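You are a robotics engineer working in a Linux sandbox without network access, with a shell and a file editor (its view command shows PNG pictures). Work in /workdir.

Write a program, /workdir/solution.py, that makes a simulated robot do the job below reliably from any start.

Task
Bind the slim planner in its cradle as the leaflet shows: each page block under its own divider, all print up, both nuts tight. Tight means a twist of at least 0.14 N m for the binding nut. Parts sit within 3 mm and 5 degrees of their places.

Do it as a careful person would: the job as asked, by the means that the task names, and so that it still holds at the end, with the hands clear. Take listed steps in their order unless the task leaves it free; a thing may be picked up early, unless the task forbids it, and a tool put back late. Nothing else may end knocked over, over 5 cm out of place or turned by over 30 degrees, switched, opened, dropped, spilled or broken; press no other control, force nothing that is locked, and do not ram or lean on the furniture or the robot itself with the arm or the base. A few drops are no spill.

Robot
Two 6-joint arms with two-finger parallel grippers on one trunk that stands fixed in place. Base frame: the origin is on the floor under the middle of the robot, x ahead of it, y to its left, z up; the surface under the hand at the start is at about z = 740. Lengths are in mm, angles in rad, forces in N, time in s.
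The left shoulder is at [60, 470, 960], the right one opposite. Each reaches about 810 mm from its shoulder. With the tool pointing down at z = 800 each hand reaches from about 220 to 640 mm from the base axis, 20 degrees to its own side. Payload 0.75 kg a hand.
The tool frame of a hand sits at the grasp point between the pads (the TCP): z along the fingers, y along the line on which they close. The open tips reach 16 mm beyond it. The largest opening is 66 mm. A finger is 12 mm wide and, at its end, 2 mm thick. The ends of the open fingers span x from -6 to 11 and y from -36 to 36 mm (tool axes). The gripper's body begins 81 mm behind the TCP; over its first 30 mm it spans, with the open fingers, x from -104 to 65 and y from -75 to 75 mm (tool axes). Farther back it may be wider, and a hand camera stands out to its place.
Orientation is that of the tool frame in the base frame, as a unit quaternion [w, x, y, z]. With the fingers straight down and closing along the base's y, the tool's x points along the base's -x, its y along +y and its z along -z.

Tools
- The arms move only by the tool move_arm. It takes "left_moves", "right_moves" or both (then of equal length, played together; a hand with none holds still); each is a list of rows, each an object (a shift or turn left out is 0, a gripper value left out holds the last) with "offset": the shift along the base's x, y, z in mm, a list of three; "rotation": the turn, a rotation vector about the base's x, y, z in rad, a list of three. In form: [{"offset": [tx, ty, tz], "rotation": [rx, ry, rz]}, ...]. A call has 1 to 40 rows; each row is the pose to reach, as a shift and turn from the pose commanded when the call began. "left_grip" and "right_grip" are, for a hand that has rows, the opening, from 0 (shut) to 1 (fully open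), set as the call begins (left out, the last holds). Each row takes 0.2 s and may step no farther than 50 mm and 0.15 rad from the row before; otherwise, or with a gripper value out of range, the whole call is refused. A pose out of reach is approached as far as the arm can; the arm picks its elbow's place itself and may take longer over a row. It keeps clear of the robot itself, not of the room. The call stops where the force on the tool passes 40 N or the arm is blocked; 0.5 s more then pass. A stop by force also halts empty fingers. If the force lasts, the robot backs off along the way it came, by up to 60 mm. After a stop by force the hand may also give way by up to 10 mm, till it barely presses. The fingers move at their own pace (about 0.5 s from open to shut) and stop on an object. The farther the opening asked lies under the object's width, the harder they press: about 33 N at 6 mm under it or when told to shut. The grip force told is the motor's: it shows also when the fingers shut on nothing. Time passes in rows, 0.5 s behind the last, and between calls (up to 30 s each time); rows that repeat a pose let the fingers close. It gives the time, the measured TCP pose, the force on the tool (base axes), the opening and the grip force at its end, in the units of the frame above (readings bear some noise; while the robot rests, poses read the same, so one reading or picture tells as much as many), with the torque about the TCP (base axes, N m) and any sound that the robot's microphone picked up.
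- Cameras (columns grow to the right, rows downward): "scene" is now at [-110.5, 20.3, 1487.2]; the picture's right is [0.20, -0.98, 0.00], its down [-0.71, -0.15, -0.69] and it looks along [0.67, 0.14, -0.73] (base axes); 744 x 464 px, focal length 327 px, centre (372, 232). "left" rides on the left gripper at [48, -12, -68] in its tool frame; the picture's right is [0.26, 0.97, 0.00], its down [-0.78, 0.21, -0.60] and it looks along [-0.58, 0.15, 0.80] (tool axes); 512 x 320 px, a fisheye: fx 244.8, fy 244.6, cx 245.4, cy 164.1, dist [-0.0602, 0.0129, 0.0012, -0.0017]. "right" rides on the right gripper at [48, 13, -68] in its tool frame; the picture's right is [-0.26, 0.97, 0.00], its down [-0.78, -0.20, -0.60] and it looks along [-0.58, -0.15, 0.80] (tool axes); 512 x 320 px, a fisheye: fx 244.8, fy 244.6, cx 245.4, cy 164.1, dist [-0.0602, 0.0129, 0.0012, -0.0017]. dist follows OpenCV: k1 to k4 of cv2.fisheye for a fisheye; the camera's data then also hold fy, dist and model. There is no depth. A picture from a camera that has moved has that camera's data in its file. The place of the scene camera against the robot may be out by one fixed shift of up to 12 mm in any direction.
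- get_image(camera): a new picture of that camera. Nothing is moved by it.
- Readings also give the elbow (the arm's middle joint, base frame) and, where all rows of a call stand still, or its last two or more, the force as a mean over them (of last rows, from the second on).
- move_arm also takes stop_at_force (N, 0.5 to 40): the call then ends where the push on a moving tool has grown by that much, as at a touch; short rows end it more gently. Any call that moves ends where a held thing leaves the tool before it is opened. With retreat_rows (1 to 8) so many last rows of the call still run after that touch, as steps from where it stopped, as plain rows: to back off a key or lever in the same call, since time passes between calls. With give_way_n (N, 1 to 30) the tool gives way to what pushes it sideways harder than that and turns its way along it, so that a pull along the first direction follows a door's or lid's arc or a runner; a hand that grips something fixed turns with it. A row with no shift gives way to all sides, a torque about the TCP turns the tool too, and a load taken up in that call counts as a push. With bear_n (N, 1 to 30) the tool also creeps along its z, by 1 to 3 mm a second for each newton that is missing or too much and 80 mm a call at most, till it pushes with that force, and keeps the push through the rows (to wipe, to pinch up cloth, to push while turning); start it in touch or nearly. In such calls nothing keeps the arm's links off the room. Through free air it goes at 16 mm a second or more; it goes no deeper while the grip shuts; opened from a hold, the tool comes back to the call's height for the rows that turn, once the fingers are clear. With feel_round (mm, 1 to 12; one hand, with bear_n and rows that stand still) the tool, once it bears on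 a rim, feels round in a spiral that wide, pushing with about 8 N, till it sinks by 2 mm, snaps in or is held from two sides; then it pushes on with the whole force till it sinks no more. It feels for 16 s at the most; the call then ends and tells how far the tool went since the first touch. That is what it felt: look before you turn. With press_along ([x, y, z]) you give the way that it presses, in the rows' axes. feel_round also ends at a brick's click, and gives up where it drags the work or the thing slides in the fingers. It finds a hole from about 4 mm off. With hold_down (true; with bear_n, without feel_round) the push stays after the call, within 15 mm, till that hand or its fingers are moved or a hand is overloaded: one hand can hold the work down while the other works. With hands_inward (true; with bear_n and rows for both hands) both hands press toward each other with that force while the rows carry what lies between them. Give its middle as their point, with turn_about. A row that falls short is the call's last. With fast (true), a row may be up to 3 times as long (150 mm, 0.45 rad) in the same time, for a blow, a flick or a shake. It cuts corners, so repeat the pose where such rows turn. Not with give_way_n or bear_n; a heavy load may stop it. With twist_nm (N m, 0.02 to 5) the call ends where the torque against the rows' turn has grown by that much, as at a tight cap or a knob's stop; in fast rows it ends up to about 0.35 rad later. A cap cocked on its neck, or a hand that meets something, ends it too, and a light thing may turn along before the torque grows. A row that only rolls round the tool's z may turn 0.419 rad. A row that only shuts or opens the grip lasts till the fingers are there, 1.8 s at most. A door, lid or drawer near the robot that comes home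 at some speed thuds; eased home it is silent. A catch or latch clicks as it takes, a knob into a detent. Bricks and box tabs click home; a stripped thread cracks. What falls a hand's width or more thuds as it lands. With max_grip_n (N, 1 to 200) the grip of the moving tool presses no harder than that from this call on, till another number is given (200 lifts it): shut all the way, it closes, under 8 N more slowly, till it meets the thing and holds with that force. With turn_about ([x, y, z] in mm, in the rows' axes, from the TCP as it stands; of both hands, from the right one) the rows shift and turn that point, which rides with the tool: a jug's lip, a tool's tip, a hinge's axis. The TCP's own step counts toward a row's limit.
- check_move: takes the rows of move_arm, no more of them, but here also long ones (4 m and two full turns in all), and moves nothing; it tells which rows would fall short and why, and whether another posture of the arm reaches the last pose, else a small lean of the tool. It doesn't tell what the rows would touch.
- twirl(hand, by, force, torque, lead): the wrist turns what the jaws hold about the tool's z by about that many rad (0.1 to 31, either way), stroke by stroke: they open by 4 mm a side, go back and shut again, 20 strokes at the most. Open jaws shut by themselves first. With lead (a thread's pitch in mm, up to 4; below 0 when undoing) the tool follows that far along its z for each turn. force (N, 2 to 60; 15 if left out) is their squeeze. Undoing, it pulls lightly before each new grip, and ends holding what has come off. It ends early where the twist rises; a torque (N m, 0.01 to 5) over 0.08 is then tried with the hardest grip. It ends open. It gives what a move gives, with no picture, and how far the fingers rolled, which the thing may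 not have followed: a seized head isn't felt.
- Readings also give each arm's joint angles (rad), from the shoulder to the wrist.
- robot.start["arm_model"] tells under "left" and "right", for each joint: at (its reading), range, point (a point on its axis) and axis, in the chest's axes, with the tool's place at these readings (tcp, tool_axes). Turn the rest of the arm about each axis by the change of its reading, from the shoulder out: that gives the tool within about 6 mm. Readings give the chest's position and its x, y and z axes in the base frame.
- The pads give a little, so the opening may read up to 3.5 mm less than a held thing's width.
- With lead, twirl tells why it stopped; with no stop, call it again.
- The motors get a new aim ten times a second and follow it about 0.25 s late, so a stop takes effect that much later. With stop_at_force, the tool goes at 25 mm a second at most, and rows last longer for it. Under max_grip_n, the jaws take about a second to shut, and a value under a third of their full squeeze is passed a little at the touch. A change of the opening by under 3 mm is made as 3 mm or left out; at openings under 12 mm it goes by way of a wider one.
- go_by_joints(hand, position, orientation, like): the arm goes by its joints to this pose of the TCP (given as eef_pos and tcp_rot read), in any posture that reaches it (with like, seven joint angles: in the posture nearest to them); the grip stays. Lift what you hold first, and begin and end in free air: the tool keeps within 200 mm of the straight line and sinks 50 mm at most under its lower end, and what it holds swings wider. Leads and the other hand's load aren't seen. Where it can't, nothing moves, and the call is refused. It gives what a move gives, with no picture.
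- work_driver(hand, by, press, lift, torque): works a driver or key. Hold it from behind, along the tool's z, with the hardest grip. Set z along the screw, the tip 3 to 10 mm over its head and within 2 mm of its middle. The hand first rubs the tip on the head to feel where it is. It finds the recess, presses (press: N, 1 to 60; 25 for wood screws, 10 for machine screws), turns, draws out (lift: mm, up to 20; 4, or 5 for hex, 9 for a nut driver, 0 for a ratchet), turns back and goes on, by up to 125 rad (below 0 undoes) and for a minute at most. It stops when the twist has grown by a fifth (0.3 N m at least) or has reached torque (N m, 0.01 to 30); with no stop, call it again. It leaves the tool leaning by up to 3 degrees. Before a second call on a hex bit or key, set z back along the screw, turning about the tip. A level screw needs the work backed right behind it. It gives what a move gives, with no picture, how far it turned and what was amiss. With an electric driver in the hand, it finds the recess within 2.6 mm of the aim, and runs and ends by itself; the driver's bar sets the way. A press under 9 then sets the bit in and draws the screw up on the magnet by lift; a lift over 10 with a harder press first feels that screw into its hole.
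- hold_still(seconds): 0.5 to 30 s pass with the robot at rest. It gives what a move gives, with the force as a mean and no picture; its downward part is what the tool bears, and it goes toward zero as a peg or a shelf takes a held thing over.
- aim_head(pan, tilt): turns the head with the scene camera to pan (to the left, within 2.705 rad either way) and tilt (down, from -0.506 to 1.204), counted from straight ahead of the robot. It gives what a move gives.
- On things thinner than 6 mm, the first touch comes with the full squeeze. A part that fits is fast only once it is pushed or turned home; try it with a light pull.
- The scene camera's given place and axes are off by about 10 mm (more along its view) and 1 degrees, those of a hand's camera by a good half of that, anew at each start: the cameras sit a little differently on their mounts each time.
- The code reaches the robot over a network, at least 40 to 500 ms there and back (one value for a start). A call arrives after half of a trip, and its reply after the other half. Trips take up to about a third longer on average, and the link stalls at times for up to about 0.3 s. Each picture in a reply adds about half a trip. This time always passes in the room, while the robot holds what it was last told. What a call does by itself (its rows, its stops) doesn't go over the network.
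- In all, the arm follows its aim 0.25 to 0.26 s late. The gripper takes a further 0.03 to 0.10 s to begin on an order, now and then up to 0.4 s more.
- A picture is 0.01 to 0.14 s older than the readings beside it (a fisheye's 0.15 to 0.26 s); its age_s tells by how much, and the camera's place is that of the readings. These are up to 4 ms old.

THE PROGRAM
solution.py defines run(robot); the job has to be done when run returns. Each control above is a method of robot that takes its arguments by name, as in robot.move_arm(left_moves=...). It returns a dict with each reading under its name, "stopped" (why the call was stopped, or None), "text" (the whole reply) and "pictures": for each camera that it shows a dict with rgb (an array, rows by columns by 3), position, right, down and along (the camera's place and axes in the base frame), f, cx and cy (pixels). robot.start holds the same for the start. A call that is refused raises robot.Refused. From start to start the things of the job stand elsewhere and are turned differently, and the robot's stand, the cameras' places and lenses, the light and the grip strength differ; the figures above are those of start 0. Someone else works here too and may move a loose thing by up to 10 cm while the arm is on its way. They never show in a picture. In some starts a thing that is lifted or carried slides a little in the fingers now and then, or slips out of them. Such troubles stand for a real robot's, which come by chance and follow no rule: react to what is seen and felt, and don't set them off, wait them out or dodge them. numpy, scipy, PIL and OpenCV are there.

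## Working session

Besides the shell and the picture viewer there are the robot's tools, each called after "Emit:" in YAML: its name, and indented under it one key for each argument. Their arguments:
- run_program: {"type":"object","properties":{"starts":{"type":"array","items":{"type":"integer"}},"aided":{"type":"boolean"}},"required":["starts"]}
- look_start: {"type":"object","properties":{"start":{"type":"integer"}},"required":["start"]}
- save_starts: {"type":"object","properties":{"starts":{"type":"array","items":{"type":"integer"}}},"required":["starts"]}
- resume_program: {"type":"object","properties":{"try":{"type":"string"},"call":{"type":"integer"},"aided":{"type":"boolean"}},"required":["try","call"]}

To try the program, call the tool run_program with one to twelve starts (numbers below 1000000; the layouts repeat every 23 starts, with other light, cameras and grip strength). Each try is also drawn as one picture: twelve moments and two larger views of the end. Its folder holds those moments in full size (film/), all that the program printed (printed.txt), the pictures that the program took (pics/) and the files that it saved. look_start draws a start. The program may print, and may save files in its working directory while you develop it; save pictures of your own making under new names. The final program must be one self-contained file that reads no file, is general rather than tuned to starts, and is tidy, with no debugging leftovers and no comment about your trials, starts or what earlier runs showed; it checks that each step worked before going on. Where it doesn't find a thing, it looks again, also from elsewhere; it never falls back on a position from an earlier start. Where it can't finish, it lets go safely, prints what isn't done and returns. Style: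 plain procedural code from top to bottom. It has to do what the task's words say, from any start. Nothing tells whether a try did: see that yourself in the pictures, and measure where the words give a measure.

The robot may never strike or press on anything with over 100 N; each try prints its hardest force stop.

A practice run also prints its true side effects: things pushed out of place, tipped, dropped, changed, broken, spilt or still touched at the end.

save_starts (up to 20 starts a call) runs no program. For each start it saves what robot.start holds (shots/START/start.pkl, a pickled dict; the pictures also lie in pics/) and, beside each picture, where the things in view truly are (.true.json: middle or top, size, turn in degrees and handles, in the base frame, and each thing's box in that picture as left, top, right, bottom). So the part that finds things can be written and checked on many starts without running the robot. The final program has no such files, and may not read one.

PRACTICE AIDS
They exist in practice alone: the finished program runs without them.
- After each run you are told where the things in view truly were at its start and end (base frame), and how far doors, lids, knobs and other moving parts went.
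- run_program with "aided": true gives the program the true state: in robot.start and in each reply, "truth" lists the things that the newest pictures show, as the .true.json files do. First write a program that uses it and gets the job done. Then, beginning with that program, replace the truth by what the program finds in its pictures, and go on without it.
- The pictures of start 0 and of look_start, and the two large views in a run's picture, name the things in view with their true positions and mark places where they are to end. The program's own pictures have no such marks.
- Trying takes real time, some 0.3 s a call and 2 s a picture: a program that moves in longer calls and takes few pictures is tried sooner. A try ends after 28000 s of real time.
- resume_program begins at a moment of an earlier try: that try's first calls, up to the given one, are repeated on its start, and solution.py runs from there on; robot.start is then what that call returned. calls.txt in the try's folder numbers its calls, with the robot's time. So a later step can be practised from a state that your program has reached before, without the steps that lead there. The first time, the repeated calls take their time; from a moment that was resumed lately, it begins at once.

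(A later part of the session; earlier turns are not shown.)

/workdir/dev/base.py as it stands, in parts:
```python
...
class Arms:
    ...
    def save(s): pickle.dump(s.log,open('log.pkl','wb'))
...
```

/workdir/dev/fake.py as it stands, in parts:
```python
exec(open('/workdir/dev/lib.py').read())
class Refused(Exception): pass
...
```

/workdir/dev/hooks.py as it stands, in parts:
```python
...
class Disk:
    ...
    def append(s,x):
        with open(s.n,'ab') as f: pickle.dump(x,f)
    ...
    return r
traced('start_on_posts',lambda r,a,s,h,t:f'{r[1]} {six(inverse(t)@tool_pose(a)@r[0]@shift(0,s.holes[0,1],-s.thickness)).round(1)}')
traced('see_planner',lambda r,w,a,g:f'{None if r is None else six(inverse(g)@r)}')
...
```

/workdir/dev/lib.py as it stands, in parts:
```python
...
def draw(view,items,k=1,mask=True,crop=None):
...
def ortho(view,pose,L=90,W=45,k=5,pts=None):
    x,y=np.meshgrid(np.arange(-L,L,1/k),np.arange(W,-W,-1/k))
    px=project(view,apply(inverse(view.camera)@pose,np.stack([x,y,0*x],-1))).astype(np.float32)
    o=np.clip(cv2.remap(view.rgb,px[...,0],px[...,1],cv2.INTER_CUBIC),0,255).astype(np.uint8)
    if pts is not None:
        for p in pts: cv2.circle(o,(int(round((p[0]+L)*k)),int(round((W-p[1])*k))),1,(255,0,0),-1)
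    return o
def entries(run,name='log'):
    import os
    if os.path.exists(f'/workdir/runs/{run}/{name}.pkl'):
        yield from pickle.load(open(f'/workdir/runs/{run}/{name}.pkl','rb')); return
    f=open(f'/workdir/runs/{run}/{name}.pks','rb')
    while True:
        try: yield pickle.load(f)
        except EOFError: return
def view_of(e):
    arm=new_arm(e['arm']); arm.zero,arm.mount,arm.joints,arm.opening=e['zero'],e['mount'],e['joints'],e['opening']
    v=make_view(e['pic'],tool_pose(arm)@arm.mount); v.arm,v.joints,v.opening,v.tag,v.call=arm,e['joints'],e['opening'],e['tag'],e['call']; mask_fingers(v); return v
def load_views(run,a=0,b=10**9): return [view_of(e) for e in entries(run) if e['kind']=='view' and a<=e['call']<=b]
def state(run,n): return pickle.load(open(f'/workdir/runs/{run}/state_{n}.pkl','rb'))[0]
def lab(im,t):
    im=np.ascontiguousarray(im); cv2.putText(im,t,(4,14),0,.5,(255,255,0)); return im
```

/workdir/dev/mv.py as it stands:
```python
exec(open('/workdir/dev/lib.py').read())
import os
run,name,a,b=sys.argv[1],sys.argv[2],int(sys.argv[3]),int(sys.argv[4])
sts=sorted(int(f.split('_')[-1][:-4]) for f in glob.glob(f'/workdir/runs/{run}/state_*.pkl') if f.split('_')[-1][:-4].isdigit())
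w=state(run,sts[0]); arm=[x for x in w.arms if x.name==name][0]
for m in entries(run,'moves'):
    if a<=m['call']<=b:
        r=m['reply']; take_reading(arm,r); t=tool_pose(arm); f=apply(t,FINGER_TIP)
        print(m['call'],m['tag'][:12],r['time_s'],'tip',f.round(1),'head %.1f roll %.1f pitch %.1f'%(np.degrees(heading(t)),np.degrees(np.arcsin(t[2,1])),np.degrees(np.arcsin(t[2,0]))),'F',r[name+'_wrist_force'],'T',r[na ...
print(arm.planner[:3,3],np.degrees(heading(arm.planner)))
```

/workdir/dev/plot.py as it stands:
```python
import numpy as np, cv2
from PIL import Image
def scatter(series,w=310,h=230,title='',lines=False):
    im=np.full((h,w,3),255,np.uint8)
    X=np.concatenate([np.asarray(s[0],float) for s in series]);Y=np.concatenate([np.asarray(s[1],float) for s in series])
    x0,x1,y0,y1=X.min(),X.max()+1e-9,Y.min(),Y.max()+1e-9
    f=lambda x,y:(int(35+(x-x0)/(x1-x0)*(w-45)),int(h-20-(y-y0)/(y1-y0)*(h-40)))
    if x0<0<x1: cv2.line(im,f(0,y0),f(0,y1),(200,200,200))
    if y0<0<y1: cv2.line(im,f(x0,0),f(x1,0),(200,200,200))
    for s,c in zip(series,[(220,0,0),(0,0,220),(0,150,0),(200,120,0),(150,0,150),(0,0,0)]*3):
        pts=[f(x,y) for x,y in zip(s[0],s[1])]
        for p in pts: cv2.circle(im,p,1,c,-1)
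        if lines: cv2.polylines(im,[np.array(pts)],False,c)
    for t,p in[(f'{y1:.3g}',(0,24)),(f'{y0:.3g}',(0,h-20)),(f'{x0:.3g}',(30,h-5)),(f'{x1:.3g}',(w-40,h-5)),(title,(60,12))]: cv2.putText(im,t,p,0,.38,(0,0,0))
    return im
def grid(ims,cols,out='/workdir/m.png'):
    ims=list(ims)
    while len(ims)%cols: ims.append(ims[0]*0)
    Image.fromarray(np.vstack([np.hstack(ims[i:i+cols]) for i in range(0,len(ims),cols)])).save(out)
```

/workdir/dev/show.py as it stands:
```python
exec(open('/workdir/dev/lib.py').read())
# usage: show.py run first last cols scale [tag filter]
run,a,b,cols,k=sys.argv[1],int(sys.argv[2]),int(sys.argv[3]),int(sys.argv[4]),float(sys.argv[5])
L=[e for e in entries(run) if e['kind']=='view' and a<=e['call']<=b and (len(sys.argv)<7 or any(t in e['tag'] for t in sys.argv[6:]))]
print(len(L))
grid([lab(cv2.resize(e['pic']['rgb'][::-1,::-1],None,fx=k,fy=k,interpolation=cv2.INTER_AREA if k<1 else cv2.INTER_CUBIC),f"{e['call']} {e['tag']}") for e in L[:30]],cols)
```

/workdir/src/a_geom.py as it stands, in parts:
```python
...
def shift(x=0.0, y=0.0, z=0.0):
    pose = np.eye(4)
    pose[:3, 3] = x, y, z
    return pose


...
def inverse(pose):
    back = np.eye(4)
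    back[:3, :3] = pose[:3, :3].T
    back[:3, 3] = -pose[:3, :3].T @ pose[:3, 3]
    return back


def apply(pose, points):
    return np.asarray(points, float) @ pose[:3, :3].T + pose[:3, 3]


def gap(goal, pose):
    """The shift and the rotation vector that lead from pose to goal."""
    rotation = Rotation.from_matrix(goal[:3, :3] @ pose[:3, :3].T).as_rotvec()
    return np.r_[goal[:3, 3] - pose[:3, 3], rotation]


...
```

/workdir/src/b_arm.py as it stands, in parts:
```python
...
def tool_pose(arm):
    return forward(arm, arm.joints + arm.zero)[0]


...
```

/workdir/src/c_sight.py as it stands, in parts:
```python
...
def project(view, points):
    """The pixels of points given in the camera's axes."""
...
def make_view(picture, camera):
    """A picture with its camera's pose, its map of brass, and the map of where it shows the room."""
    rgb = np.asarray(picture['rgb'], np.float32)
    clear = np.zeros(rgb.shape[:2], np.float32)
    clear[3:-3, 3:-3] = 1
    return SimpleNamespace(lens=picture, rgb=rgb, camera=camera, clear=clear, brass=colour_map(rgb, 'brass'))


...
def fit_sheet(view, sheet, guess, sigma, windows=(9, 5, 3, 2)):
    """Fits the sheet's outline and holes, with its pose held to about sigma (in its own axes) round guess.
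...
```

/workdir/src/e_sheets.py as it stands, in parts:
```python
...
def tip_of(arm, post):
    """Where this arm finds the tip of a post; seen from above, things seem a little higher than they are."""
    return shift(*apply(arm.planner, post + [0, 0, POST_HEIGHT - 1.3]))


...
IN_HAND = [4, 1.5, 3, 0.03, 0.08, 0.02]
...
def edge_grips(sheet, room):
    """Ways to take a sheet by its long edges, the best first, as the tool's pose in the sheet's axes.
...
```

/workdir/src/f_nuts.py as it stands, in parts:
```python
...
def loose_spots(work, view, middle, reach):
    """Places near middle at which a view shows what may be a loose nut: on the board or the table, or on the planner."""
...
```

View /workdir/m.png

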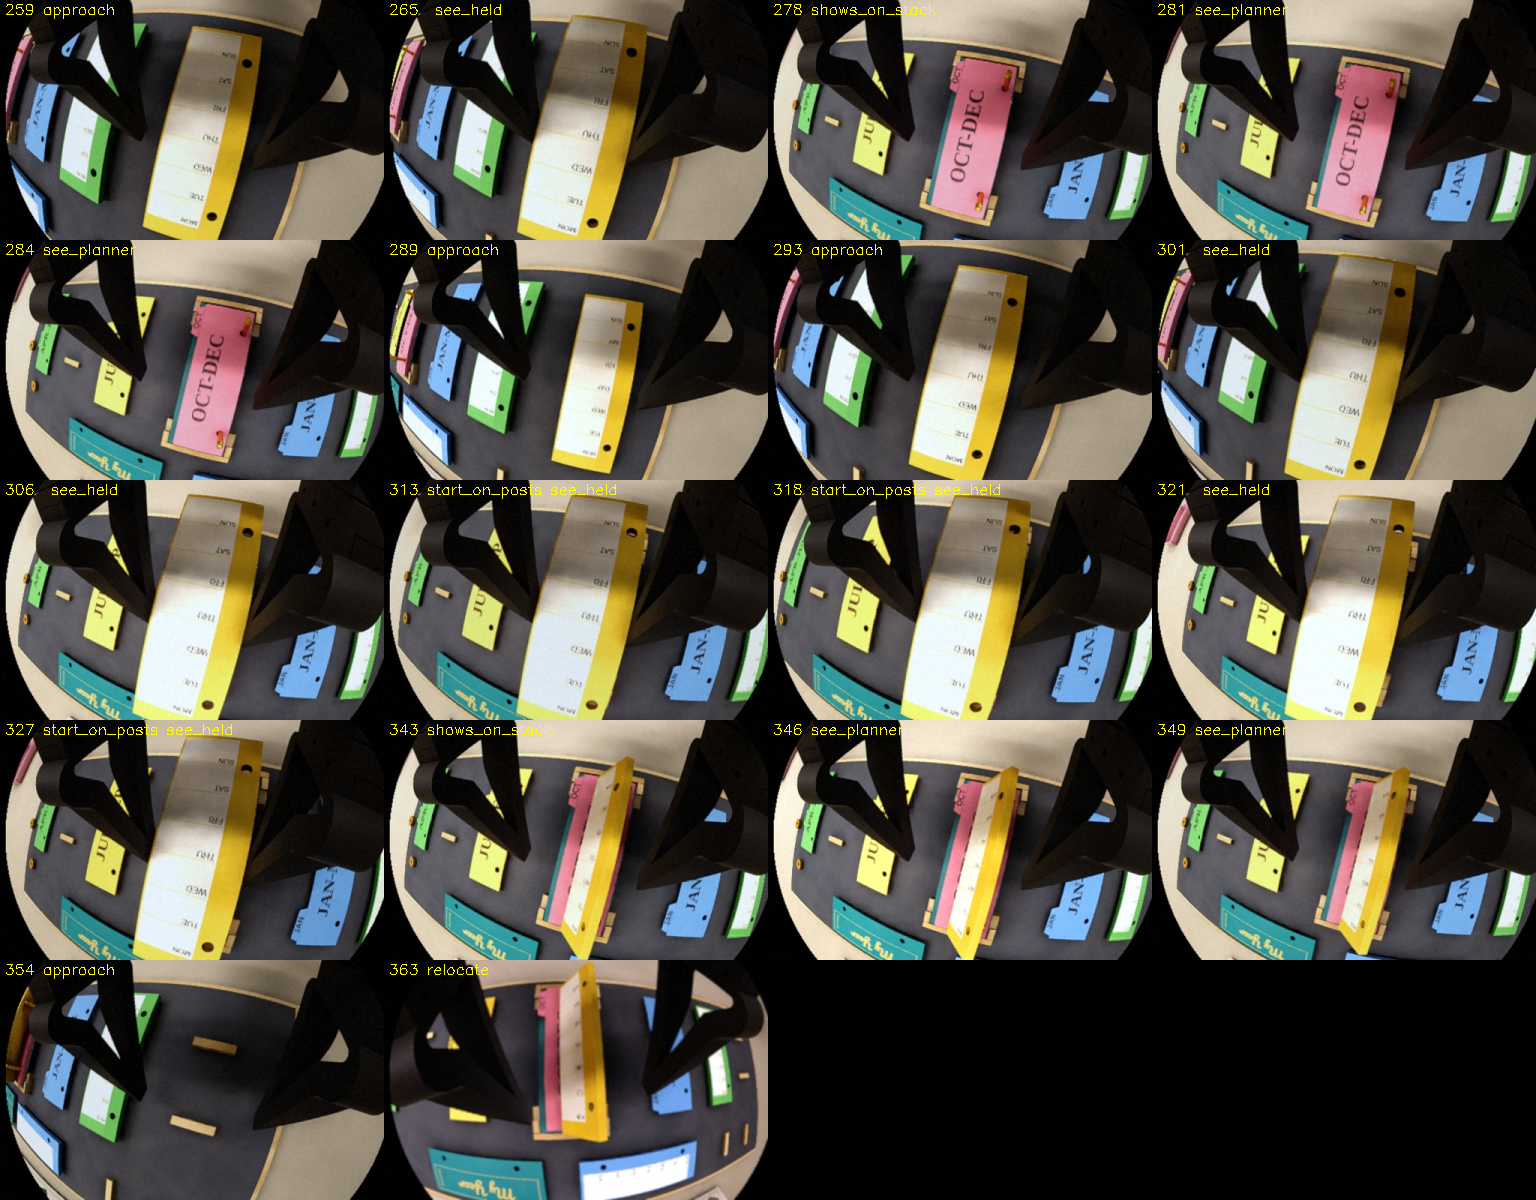

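```bash
cd /workdir && python3 dev/mv.py 039_start17 left 181 240 | cut -c1-140 | sed 's/  */ /g; s/ T \[[^]]*\]//; s/start_on_pos/sop/' | awk 'NR<8 || NR>30'; for s in 7 9 12 10; do echo == $s; grep -B2 -A3 "Trying again" runs/039_start$s/trace.txt | cut -c1-220 | sed 's/  */ /g'; done; python3 dev/show.py 039_start17 181 290 4 0.75
```

```text
182 243.1 tip [488.8 301.6 755.3] head -0.1 roll 0.2 pitch 30.2 F [-0.2, 0.7, 1.7] 65.9 
183 244.1 tip [486.7 301.3 752.3] head -0.1 roll 0.3 pitch 29.6 F [-2.1, 1.6, 1.1] 65.9 
184 245.9 tip [486.8 301.2 752.2] head -0.1 roll 0.4 pitch 29.6 F [-1.7, 0.6, -0.2] 50.2 
185 247.3 tip [487.5 300.7 782.2] head -0.2 roll 0.4 pitch 29.7 F [4.1, -2.0, -4.5] 50.2 
188 250.2 tip [487.5 301.1 863.2] head -0.3 roll 0.3 pitch 29.5 F [0.1, -0.4, -3.4] 50.2 
189 253.0 tip [490.6 3.5 858.3] head -0.3 roll -0.4 pitch 28.9 F [-6.2, 11.2, -0.7] 50.2 
190 254.2 tip [490.5 1.8 833.7] head -0.5 roll -0.2 pitch 28.8 F [1.0, -2.0, 2.4] 50.2 
220 sop 283.4 tip [493.4 -1.4 818.9] head -0.3 roll -0.6 pitch 27.7 F [-3.3, 3.3, -3.2] 50.2 
221 sop 284.4 tip [492.9 0.2 817.1] head -0.8 roll -0.5 pitch 28.1 F [8.4, -12.5, -0.8] 50.2 
222 sop 285.4 tip [489.8 1.9 812.6] head -0.8 roll -0.7 pitch 27.4 F [-0.5, -0.7, 0.3] 50.2 
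223 sop 286.5 tip [492.4 -0.9 819.7] head -0.3 roll -0.1 pitch 27.9 F [-5.2, 7.8, -1.2] 50.2 
224 sop 287.5 tip [491.8 1.8 811.7] head -0.9 roll -1.1 pitch 27.6 F [-3.3, 5.5, 1.1] 50.2 
225 sop 288.6 tip [491.5 0.3 815.4] head -0.7 roll -0.7 pitch 27.4 F [2.8, -4.4, -2.6] 50.2 
226 sop 289.6 tip [492.3 -0.1 817.8] head -0.6 roll -0.5 pitch 27.6 F [3.2, -4.7, -0.1] 50.2 
227 sop 290.6 tip [491.3 1.1 814.6] head -0.8 roll -0.7 pitch 27.3 F [3.1, -5.2, -1.0] 50.2 
230 sop 293.5 tip [493. 0.9 816.8] head -0.5 roll -0.5 pitch 27.9 F [6.7, -8.8, -2.9] 50.2 
233 sop 296.0 tip [492.6 1.5 808.6] head -1.0 roll -1.3 pitch 27.4 F [-6.5, 7.7, 7.7] 50.2 
234 sop 297.0 tip [493. 1. 808.] head -1.1 roll -1.4 pitch 27.6 F [-7.1, 8.4, 9.8] 50.2 
235 sop 299.6 tip [491.7 2.4 794.2] head -1.5 roll -2.3 pitch 26.8 F [-2.5, 4.4, 2.8] 20.5 stopped in row 2
236 let_go 301.7 tip [494.9 -4.1 870.8] head -0.8 roll -0.9 pitch 27.8 F [4.6, -7.3, 1.0] 0.0 stopped in row 3 (left h
237 let_go 302.9 tip [495.6 -4.9 872.2] head -0.7 roll -0.7 pitch 28.0 F [-1.3, 2.3, -3.4] 30.1 
239 let_go 305.0 tip [494.8 -3.9 865.8] head -0.9 roll -1.2 pitch 27.6 F [1.4, -2.6, 2.2] 30.1 
[484.68 -1.2 767.95] -0.15126384734306048
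== 7
 [434] approach left tip [44. -7.53] rest [485. 211. 180.]
 [439] LOST open 0.0
[439] Trying again: the blue block slipped out.
 [451] approach left tip [44. -7.4] rest [485. 211. 180.]
 [456] slid [ 0.1 0.5 0.8 -2.1 0.1 0. ] open 50.2
 [468] lay_down 
== 9
 [469] lay_down 
 [478] approach left tip [ 6. -9.5] rest None
[485] Trying again: the left arm did not get through: stopped in row 5 (left hand): the held thing left the tool; the commanded pose is now the measured one.
 on stack blue block [ 6. -2. 8. 0.13] 0.0 0.88 [504] see_planner [ 0.94 0.92 -1.06 0. 0. 0.09]
 [513] approach left tip [ 6. -9.5] rest None
 [552] settle failed (0.5, 2.5, 0.015, 0.008) [-1.45 1.87 -3.59 0.25 0.08 0.11]
== 12
 [532] start_on_posts slid [-0.7 0. 2.9 7.6 -2.9 0.5] open 49.7
 [532] start_on_posts False [-0.3 0.5 -3.1 8.8 -2.4 -0.4]
[535] Trying again: the blue divider has slid in the fingers.
 on stack blue divider [ 0. 2. 0. -0.] 0.26 0.85 [555] see_planner [-0.56 1.12 -1.48 0. 0. -0.15]
 [563] approach left tip [ 6. -5.5] rest None
 [581] start_on_posts True [-0.5 1.2 -7.5 1.3 -0.4 0. ]
== 10
 stroke 20 0.0 -0.13; stroke 21 0.0 -0.03; on post [ 1.6 -1.6 -3.5] 0.83 0.18
 stroke 22 0.0 -0.07; stroke 23 0.0 0.21; on post [ 1.1 -1.1 -3.8] 0.82 0.17
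[1186] Trying again: the left arm did not get through: stopped in row 1 (left hand): the held thing left the tool; the commanded pose is now the measured one.
STATE 1191 (3209s) nut 50.0
 on post [ 2.4 -2.5 -1.4] 1.0 0.71
STATE 1198 (3221s) screw 50.0
16
```

View /workdir/m.png

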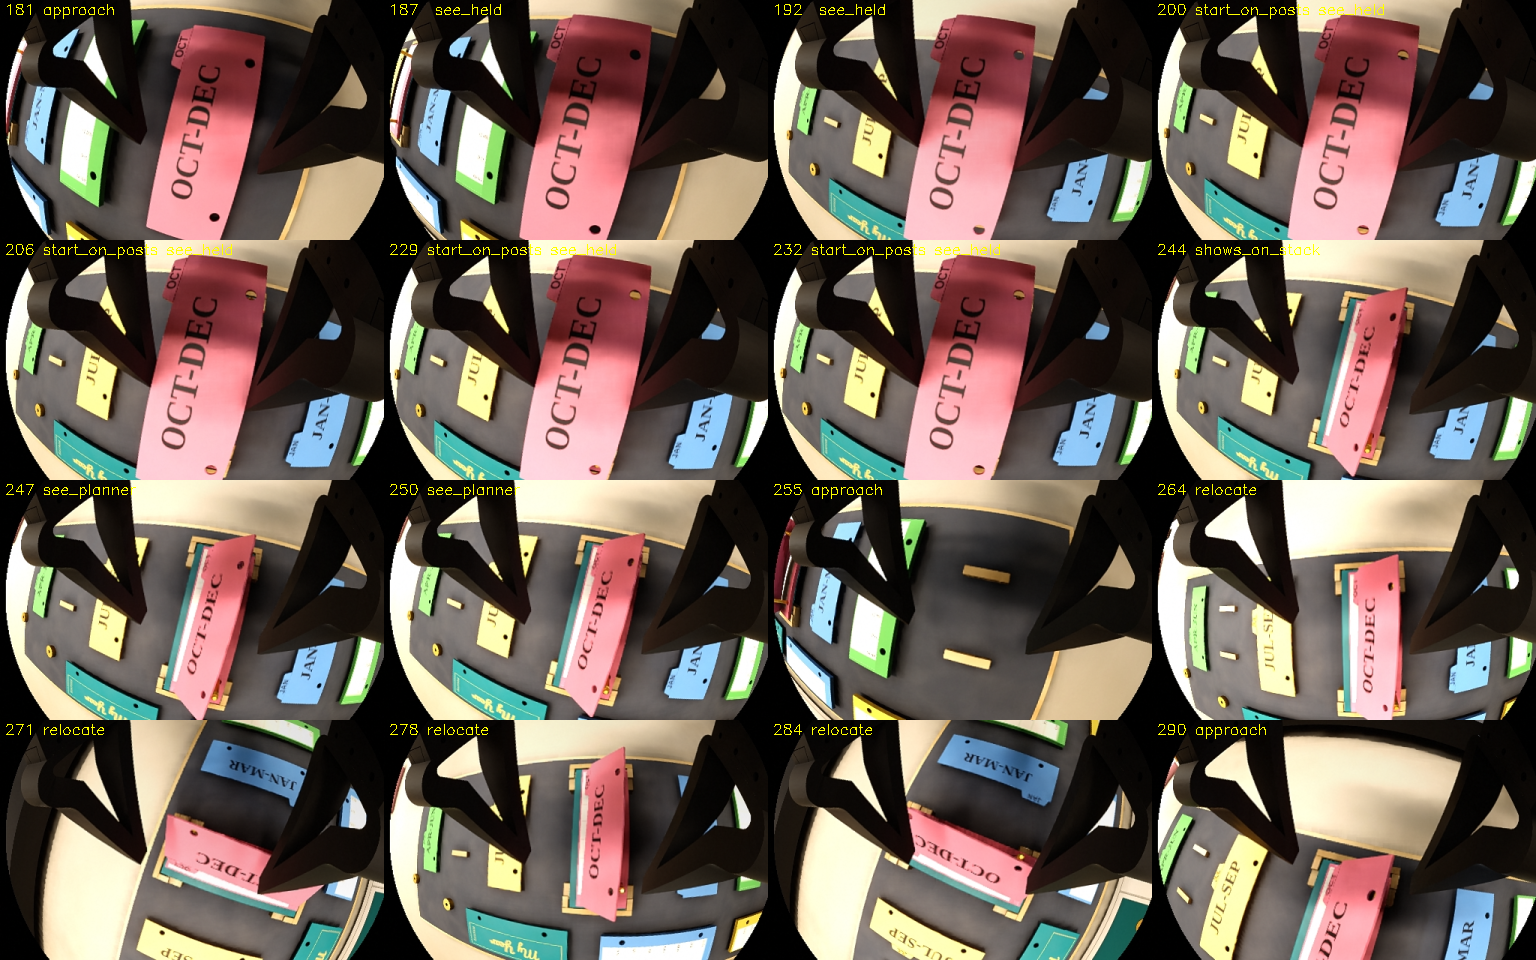

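```bash
cd /workdir && cat > dev/t34.py <<'E'
exec(open('/workdir/dev/lib.py').read())
run='039_start17'; w=state(run,173); sh=w.loose[0]; arm=w.arms[0]
def six(p):
    g=gap(p,np.eye(4)); return np.r_[g[:3],np.degrees(g[3:])]
vs=load_views(run,182,233); held=inverse(edge_grips(sh,9)[0]); ims=[]
for v in vs:
    t=tool_pose(v.arm); fit=fit_sheet(v,sh,t@held,IN_HAND,(7,4,3,2)); held=inverse(t)@fit.pose
    print(v.call,six(inverse(held)).round(2),round(fit.share,2),round(fit.holes,2),'holes-posts',(apply(fit.pose,sh.holes-[0,0,2])-np.array([tip_of(arm,p)[:3,3] for p in w.back.holes])).ravel().round(1))
    ims.append(lab(ortho(v,fit.pose,85,38,4.4,sh.points),str(v.call)))
Image.fromarray(np.vstack([np.hstack(ims[i:i+2]) for i in (0,2,4)])).save('m.png')
E
python3 dev/t34.py | sed 's/  */ /g'
```

```text
187 [ -1.81 0.03 7.5 -174.01 0.17 -45.27] 0.95 0.82 holes-posts [ -3.8 298.6 -28.5 -3.8 298.2 -27.7]
192 [ -1.81 -0.04 7.67 -173.76 0.46 -44.9 ] 0.91 0.71 holes-posts [-0.3 -0.2 22.9 -0.3 -0.4 22.5]
200 [ -2.47 -0.13 5.79 174.24 -0.24 44.69] 0.83 0.46 holes-posts [ 1.4 -1.2 8.7 1.4 -1. 8.6]
206 [ -1.82 -0.32 5.9 -174.54 0.62 -43.69] 0.75 0.43 holes-posts [ 0.3 -1.2 6.2 0.3 -1.2 7.7]
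229 [ -0.71 -0.19 7.17 -174.2 0.52 -43.21] 0.78 0.39 holes-posts [-0.2 -1. 5.3 -0.2 -1.1 4.4]
232 [ -2.01 -0.22 6.08 -174.29 0.45 -44.07] 0.85 0.5 holes-posts [ 2.7 -1.4 8.9 2.7 -1.2 8.1]
```

View /workdir/m.png

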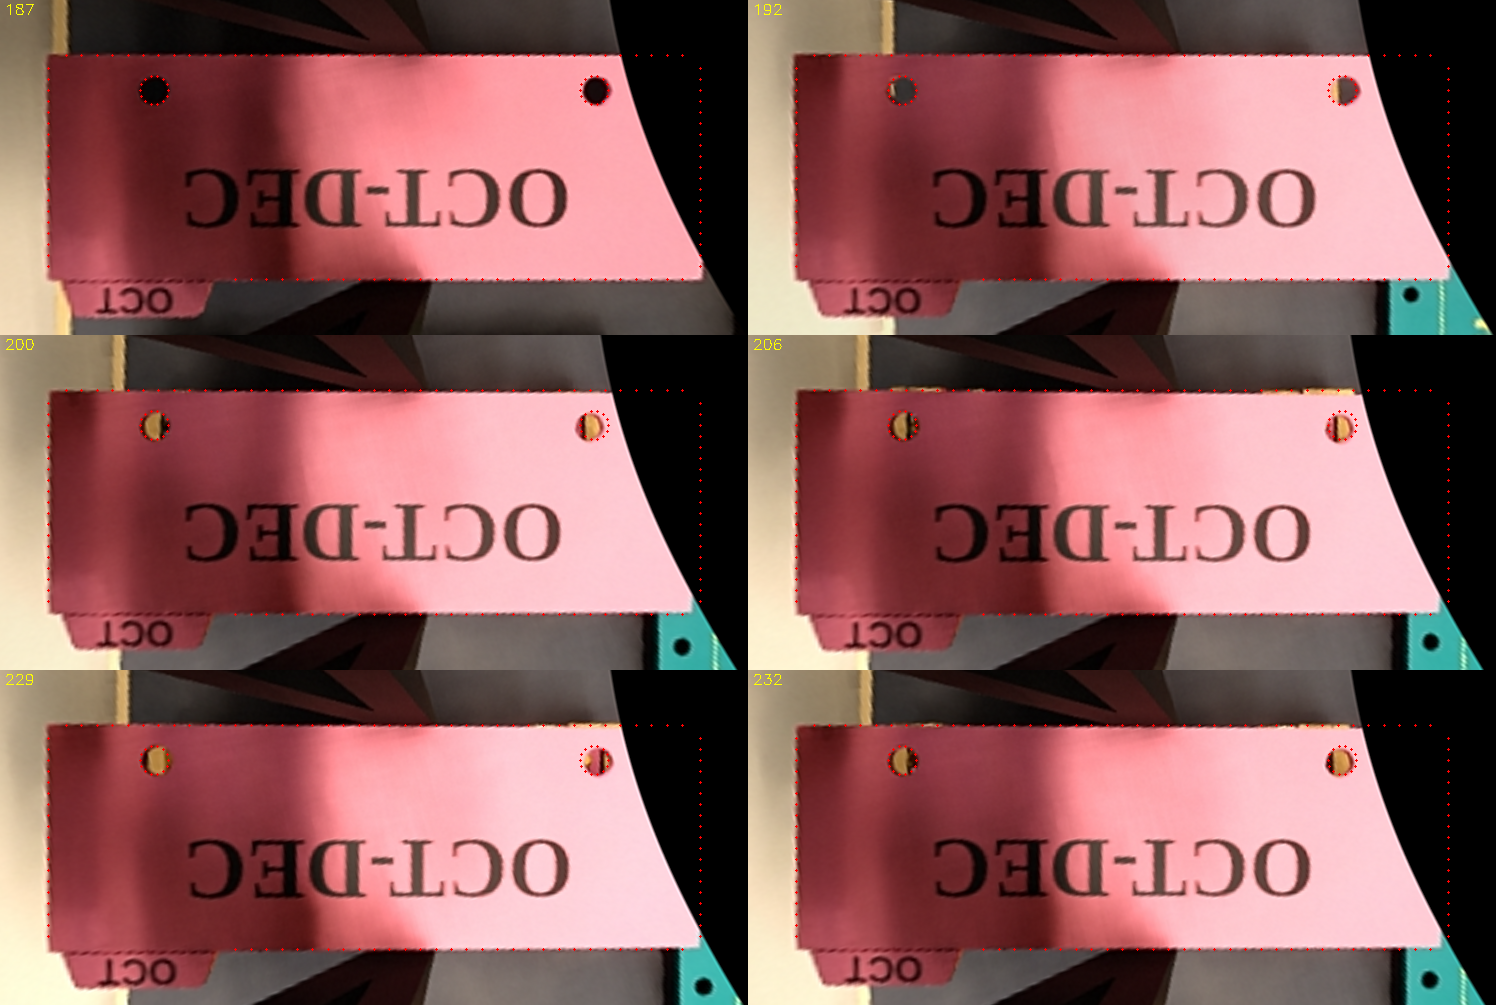

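```bash
cd /workdir && grep -A60 "nut 50.0" runs/039_start15/trace.txt | cut -c1-150 | sed 's/  */ /g' | head -40; for s in 10 4 19 18; do echo == $s; grep -A200 "screw 50" runs/039_start$s/trace.txt | sed 's/  */ /g; s/stroke [0-9]* [-0-9.]* //g; s/on post//g' | tr '\n' ' ' | cut -c1-1700; echo; done
```

```text
STATE 616 (1404s) nut 50.0
 on post [ 1. -1.5 0.2] 0.33 -0.38
 [630] find_nut [ 642.86 -282.53 760.22 0. 0. -43.38]
 [643] find_nut [ 643.11 -282.35 760.7 0. 0. -38.4 ]
 [655] approach_nut right [ 642.85 -282.58 758.26] tilt 0 pitch 0.58 heading 42 j [0.21 0.85 1.36 0.62 0.5 2.21]
 dip (0, 0) [ 0.2 -0.08 4.16] 0.98 [ 0.98 0.38 14.73] 0
 dip (-1.2, 0) [-0.42 -0.54 4.07] 0.98 [ 1.22 0.42 14.8 ] 1
 dip (1.2, 0) [3.59 2.3 5.32] 0.11 [ 0.68 -0.16 17.01] 0
 dip (0, -1.1) [ 1.69 -0.42 5.1 ] 0.64 [-0.18 -0.3 18.13] 0
 dip (0, 1.1) [-0.21 -0.68 3.48] 0.98 [ 1.42 0.29 15.04] 1
 on post [ 0. -0.9 4.9] 1.0 0.76
STATE 729 (1732s) nut -50.0
 on post [ 0.1 -1.5 -3.9] 0.38 -0.39
 [804] find_nut [614.41 -70.84 756.5 47.1 47.53 -80.2 ]
[804] Trying again: no grip reaches a nut.
 on post [ 0.1 -1.8 -0.1] 0.36 -0.43
 [824] find_nut [ 515.07 -211.94 757.03 125.75 0.3 -128.52]
 [839] find_nut [ 515. -211.02 759.3 -126.05 0.27 128.25]
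 [854] find_nut [ 514.92 -210.99 758.87 125.49 0.29 -128.78]
 [869] find_nut [ 515.09 -210.39 760.56 125.95 0. -128.59]
 [884] find_nut [ 515.07 -210.37 760.48 126.15 0.08 -128.32]
 [899] find_nut [ 514.86 -211.58 758.05 -125.95 0.15 128.46]
 [914] find_nut [ 514.92 -210.75 759.26 -125.88 0.08 128.59]
 [929] find_nut [ 515.09 -210.81 759.17 125.91 0.11 -128.54]
[935] Trying again: a nut does not stay in place.
 on post [-0.3 -1.4 -3.1] 0.4 -0.39
 [1077] find_nut [513.46 133.21 756.4 -0.4 69.43 0.58]
[1077] Trying again: no grip reaches a nut.
 on post [-0.6 -1.5 -3.6] 0.38 -0.37
 [1097] find_nut [ 515.1 -211.59 758.84 -125.83 0.43 128.33]
 [1112] find_nut [ 515.11 -211.56 758.98 -125.76 0.09 128.7 ]
 [1127] find_nut [ 514.95 -211.62 759.18 -125.85 0.21 128.5 ]
 [1265] find_nut [512.92 297.65 756.73 -0.26 69.14 0.38]
 [1343] find_nut [629.51 -69.64 758.64 46.6 47.3 -80.04]
[1343] Trying again: no grip reaches a nut.
 on post [ 1.1 -1.4 0.6] 0.36 -0.4
 [1379] find_nut [511.95 297.38 758.79 -0.31 68.9 0.45]
 [1455] find_nut [614.9 -72.09 754.28 46.54 47.56 -79.65]
[1455] Trying again: no grip reaches a nut.
 on post [-0.8 -1.1 1.4] 0.33 -0.35
== 10
STATE 1067 (2182s) screw 50.0  [1076] see_planner [-0.21 -0.96 -3.06 0. 0. -0.14]   [-1. -0.8 0.9] 0.88 0.73  0.04; -0.04;  [0.9 0.2 0.4] 0.95 0.3  -0.03; -0.06;  [ 1.6 -0.4 -0.1] 0.97 0.28  -0.01; 0.01;  [ 1.4 -0.6 -0.2] 0.93 0.26  -0.03; -0.05;  [ 1.5 -0.6 -0.5] 0.97 0.31  -0.02; -0.03;  [ 1.5 -0.7 -1.1] 0.95 0.42  -0.0; -0.05;  [ 0.7 -0.9 -1.2] 0.9 0.33  -0.03; -0.05;  [ 1.6 -1.1 -2.1] 0.9 0.3  -0.06; -0.04;  [ 1.4 -1. -2.5] 0.9 0.28  -0.09; -0.07;  [ 1.4 -1.3 -2.8] 0.92 0.29  -0.03; -0.06;  [ 1.6 -1.4 -3. ] 0.92 0.25  -0.13; -0.03;  [ 1.6 -1.6 -3.5] 0.83 0.18  -0.07; 0.21;  [ 1.1 -1.1 -3.8] 0.82 0.17 [1186] Trying again: the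 left arm did not get through: stopped in row 1 (left hand): the held thing left the tool; the commanded pose is now the measured one. STATE 1191 (3209s) nut 50.0   [ 2.4 -2.5 -1.4] 1.0 0.71 STATE 1198 (3221s) screw 50.0  [1208] see_planner [ 2.33 -1.83 -2.42 0. 0. -0.77]   [-0.3 -0.3 -3.7] 0.9 0.5  0.22; 0.28;  [-0.4 -0.1 -4.1] 0.85 0.18 STATE 1245 (3510s) screw -50.0  [1254] see_planner [-0.47 0.04 -2.5 0. 0. 0.06]   [-0.9 -1. 1. ] 0.97 0.75  0.13; 0.01;  [-0.1 -0.9 0.3] 0.92 0.77  0.07; 0.13;  [-0.3 -0.8 -0.4] 0.95 0.77  -0.0; -0.01;  [ 0.2 -0.4 -0.8] 0.95 0.73  0.1; 0.01;  [ 1.6 -1.3 -1.7] 0.87 0.73  0.01; 0.1;  [ 0.8 -0.9 -2.2] 0.93 0.72  -0.03; 0.09;  [ 1. -1.1 -2.8] 0.9 0.71  0.01; -0.02;  [ 0.8 -2.3 -3.3] 0.87 0.68  -0.0; 0.28;  [ 2. -2.2 -3.7] 0.83 0.57  0.33;  [ 0.8 0.4 -4. ] 0.82 0.58 STATE 1394 (5018s) screw 50.0  [1403] see_planner [ 6.64 -9.04 -2.33 0. 0. 0.67]   [-0.6 0.1 -3.8] 0.83 0.42  0.19; 0.21;  [-0.1 -0.3 -4. ] 0.86 0.08  0.23;  [ 0.7 -0. -4.4] 0.81 0.32 The planner is bound. SUMMARY calls 1455 END calls 1455 rss 221 cpu 77 wa

== 4
STATE 795 (1653s) screw 50.0  [805] see_planner [-0.15 -0.39 -2.88 0. 0. -0.05]   [ 0.1 -0.2 0.2] 0.92 0.76  0.01; -0.08;  [-0. -0.4 0.1] 1.0 0.7  -0.07; -0.07;  [-0.4 0.7 -0.7] 0.9 0.77  -0.05; -0.06;  [-0.7 -0.2 -0.3] 0.88 0.57  -0.02; -0.1;  [ 1. -1.1 -0.6] 0.95 0.55  -0.09; -0.03;  [ 0.9 -0.8 -1.1] 0.88 0.53  -0.07; -0.05;  [ 0.5 -0.7 -1.3] 0.87 0.79  -0.08; -0.06;  [ 1.5 -1.1 -1.9] 0.9 0.55  -0.02; -0.05;  [ 2. -1.2 -2.6] 0.93 0.62  -0.05; 0.04;  [ 0.4 0.7 -3.6] 0.87 0.71  -0.07; -0.08;  [-0.8 -0.1 -3.4] 0.9 0.75  -0.11; -0.12;  [-0.3 -0.6 -3.5] 0.87 0.46  -0.04; -0.01;  [ 1.1 -0.3 -4. ] 0.78 0.49  0.15; 0.26;  [-0.3 -0.4 -4.3] 0.77 0.58  0.15; 0.27;  [ 1. -0.4 -4.2] 0.72 0.63 STATE 942 (3034s) screw -50.0  [952] see_planner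 [ 6.62 -5.1 -2.95 0. 0. -0.22]   [-0.4 -0.1 -0.1] 0.88 0.79  0.13; 0.11;  [-0.4 -0.7 -0.3] 0.93 0.84  0.09; 0.09;  [-0.5 -0.6 -0.9] 0.95 0.86  0.1; 0.08;  [-0.1 -0.1 -1.4] 0.95 0.84  0.06; 0.1;  [ 1.4 0.1 -2.4] 0.88 0.85  0.03; 0.03;  [ 0.6 0.2 -3.1] 0.9 0.84  0.09; 0.05;  [-0.3 0.7 -3.6] 0.88 0.76  0.08; 0.05;  [-0.2 -0.4 -4.2] 0.85 0.67  0.09; 0.37;  [ 0.2 0.5 -4.7] 0.8 0.6  0.37;  [-0.3 -0.2 -5. ] 0.83 0.58 STATE 1104 (4640s) screw 50.0  [1113] see_planner [-0.15 -0.4 -2.36 0. 0. -0.01]   [-0.8 -1.4 -4. ] 0.85 0.46  0.23; 0.23;  [-0.5 0.1 -4.1] 0.78 0.51 The planner is bound. SUMMARY calls 1157 END calls 1157 rss 222 cpu 48 wall 4893 recoveries 0 

== 19
STATE 876 (1792s) screw 50.0  [886] see_planner [-0.12 -0.16 -2.36 0. 0. -0.24]   [-0.7 0.1 0.1] 0.93 0.78  0.05; 0.0;  [ 0.6 0. -0.4] 0.9 0.8  0.03; -0.05;  [ 0.6 -0.5 -0.7] 0.9 0.79  -0.04; -0.03;  [ 0.2 -0.1 -1.3] 0.9 0.77  -0.02; -0.05;  [-0.1 -0. -1.4] 0.95 0.77  -0.05; -0.08;  [-0.1 0. -2. ] 0.9 0.77  0.04; -0.07;  [ 0.3 -0. -2.5] 0.9 0.77  -0.03; -0.06;  [ 0.5 0.2 -3.1] 0.92 0.76  -0.04; -0.08;  [-0.5 -0.2 -3.2] 0.83 0.75  -0.05; -0.04;  [ 0.1 -0.1 -3.7] 0.81 0.74  -0.03; -0.04;  [ 0.1 -0.2 -4.1] 0.81 0.68  0.05; 0.07;  [ 0.1 -0.3 -4.3] 0.8 0.62  0.05; 0.3;  [-0.5 0.1 -4.5] 0.71 0.54  0.23;  [ 0. -0. -4.6] 0.8 0.54 STATE 1031 (3214s) screw -50.0  [1040] see_planner [ 1.94 -0.42 -1.34 0. 0. 0.07]   [ 0.3 -0.3 0.1] 0.92 0.79  0.06; 0.01;  [ 0.9 -0.8 -0.3] 0.92 0.85  0.01; 0.02;  [ 0.5 -0.4 -1.1] 0.97 0.87  0.02; 0.07;  [ 0.7 -0.7 -2.2] 0.92 0.81  -0.02; -0.04;  [ 0. -0.4 -2.2] 0.92 0.82  0.01; 0.01;  [ 0.8 -0.8 -2.9] 0.9 0.79  0.06; -0.04;  [ 0.6 -0.7 -3.7] 0.86 0.75  0.04; 0.08;  [ 0.5 -0.5 -4.3] 0.8 0.71  0.06; 0.37;  [ 0.9 -1. -4.8] 0.76 0.6  0.28;  [ 0.3 0.8 -5. ] 0.83 0.58 STATE 1197 (4884s) screw 50.0  [1206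] see_planner [ 6.68 -5.29 -1.1 0. 0. 0.3 ]   [-1.3 -1.1 -4.6] 0.8 0.5  [1235] settle failed (1.2, 1.3, 0.025, 0.1) [-1.11 -1.01 -2.24 -0.11 1.04 -0.27]  0.23; 0.2;  [ 0. 0.1 -4.6] 0.75 0.54  0.19; 0.26;  [ 0.3 -0.3 -4.5] 0.73 0.61 The planner is bound. SUMMARY calls 1282 END calls 1282 rss 222 cpu 50 wall 5328 recoveries 0 

== 18
STATE 1028 (2074s) screw 50.0  [1037] see_planner [ 1.19 1.24 -3.22 0. 0. -0.1 ]   [ 1.2 1. -0.4] 0.92 0.76  0.06; 0.01;  [-1.7 0.1 -0.2] 0.95 0.52  -0.04; 0.03;  [ 0. -0.2 -0.6] 0.93 0.49  -0.03; -0.02;  [-0.4 0. -0.7] 0.92 0.73  0.03; 0.03;  [ 0.8 -0.7 -1.3] 0.93 0.54  0.0; -0.03;  [ 0.3 0. -1.9] 0.93 0.57  0.01; 0.05;  [ 0.4 -0.6 -2.4] 0.95 0.6  -0.01; -0.02;  [-0.7 1.1 -2.8] 0.88 0.75  0.0; 0.03;  [ 0.5 0.4 -3.5] 0.87 0.72  -0.05; -0.01;  [ 0.6 -0.3 -3.8] 0.9 0.66  -0.0; 0.06;  [ 0.1 -0.7 -4.2] 0.83 0.75  0.03; 0.08;  [ 0.5 0.2 -4.6] 0.83 0.69  0.06; 0.3;  [ 0.2 -0.7 -5.1] 0.75 0.62  0.18; 0.22;  [-0.1 0.4 -5.1] 0.8 0.66 STATE 1203 (3447s) screw -50.0  [1212] see_planner [ 1.1 0.38 -2.8 0. 0. -0.11]   [1. 0.7 0.4] 0.93 0.86  0.08; 0.01;  [ 0.2 -0.5 -0.1] 0.92 0.89  -0.07; 0.0;  [ 0.2 -0.5 -0.6] 0.98 0.84  -0.01; 0.12;  [ 0. -0.2 -1.4] 0.95 0.82  0.04; 0.06;  [ 0.5 0.1 -2. ] 0.95 0.81  0.05; -0.0;  [-0.3 0.1 -2.6] 0.95 0.8  -0.02; 0.04;  [ 0.4 -0.2 -3.2] 0.9 0.78  0.03; -0.01;  [-0. -0.3 -3.9] 0.85 0.75  0.14; 0.29;  [-0.2 0.2 -4.3] 0.85 0.66  0.34;  [-0. 0.1 -4.2] 0.77 0.66 STATE 1365 (4992s) screw 50.0  [1374] see_planner [ 2.04 -0.71 -2.88 0. 0. -0.14]   [ 0. -0.6 -5.3] 0.85 0.5  0.28; 0.23;  [-1.3 1.1 -4.7] 0.8 0.65 The planner is bound. SUMMARY calls 1417 END calls 1417 rss 220 cpu 61 wall 5257 recoveries 0 
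```

```bash
cd /workdir && cat > dev/t35.py <<'E'
exec(open('/workdir/dev/lib.py').read())
run='039_start15'; w=state(run,729)
print([n.pose[:3,3] for n in w.nuts], w.board.pose[:3,3])
ims=[]
for e in entries(run):
    if 729<=e['call']<=830:
        if e['kind']=='scene':
            p=e['pic']; camera = shift(*p['position']); camera[:3, :3] = Rotation.from_matrix(np.c_[p['right'], p['down'], p['along']]).as_matrix()
            v=make_view(p,w.head_fix@camera); sp=loose_spots(w,v,w.board.pose[:3,3],500); print(e['call'],'scene',sp)
            u=project(v,apply(inverse(v.camera),np.array([481,-392,749.]))).astype(int)
            c=v.rgb[u[1]-20:u[1]+20,u[0]-32:u[0]+32]; b=v.brass[u[1]-20:u[1]+20,u[0]-32:u[0]+32]
            ims.append(lab(cv2.resize(np.hstack([c,np.dstack([b*255]*3)]).astype(np.uint8),(512,320),interpolation=cv2.INTER_NEAREST),str(e['call'])))
        else:
            v=view_of(e); print(e['call'],e['tag'],v.camera[:3,3]); ims.append(lab(draw(v,[]),str(e['call'])))
ims=ims[:12]; ims+=[ims[0]*0]*(-len(ims)%4)
Image.fromarray(cv2.resize(np.vstack([np.hstack(ims[i:i+4]) for i in range(0,len(ims),4)]),None,fx=.75,fy=.75,interpolation=cv2.INTER_AREA)).save('m.png')
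E
python3 dev/t35.py | sed 's/  */ /g'
```

```text
[array([ 642.85, -282.58, 763.26]), array([ 385.65, -136.24, 767.18])] [524.92 3.41 749.19]
729 put_nut_on [537.85 12.38 948.87]
735 put_nut_on [439.6 12.93 944.14]
739 scene [array([ 520.92, -112.59, 754.19]), array([ 448.92, -124.59, 754.19]), array([ 452.92, -298.59, 754.19]), array([ 484.92, -398.59, 754.19]), array([544.92, 25.41, 810.71]), array([506.92, -8.59, 810.71]), array([468.92, -6.59, 810.71])]
744 find_nut [ 526.31 -114.95 958.21]
751 find_nut [ 526.7 -109.79 962.63]
758 find_nut [ 454.22 -127.02 959.7 ]
765 find_nut [ 454.35 -120.65 962.25]
773 find_nut [ 456.93 -302.72 960.82]
780 find_nut [ 458.83 -295.52 960.84]
788 find_nut [ 488.19 -403.6 960.56]
795 find_nut [ 491.14 -398.26 960.64]
804 find_nut [548.96 29.04 941.26]
815 put_nut_on [439.53 11.53 942.97]
819 scene [array([ 520.92, -112.59, 754.19]), array([ 448.92, -124.59, 754.19]), array([ 484.92, -398.59, 754.19]), array([ 452.92, -294.59, 754.19]), array([544.92, 25.41, 810.71]), array([466.92, -6.59, 810.71]), array([506.92, -8.59, 810.71])]
824 find_nut [ 524.33 -115.28 958.83]
830 approach_nut [ 518.62 -224.55 893.01]
```

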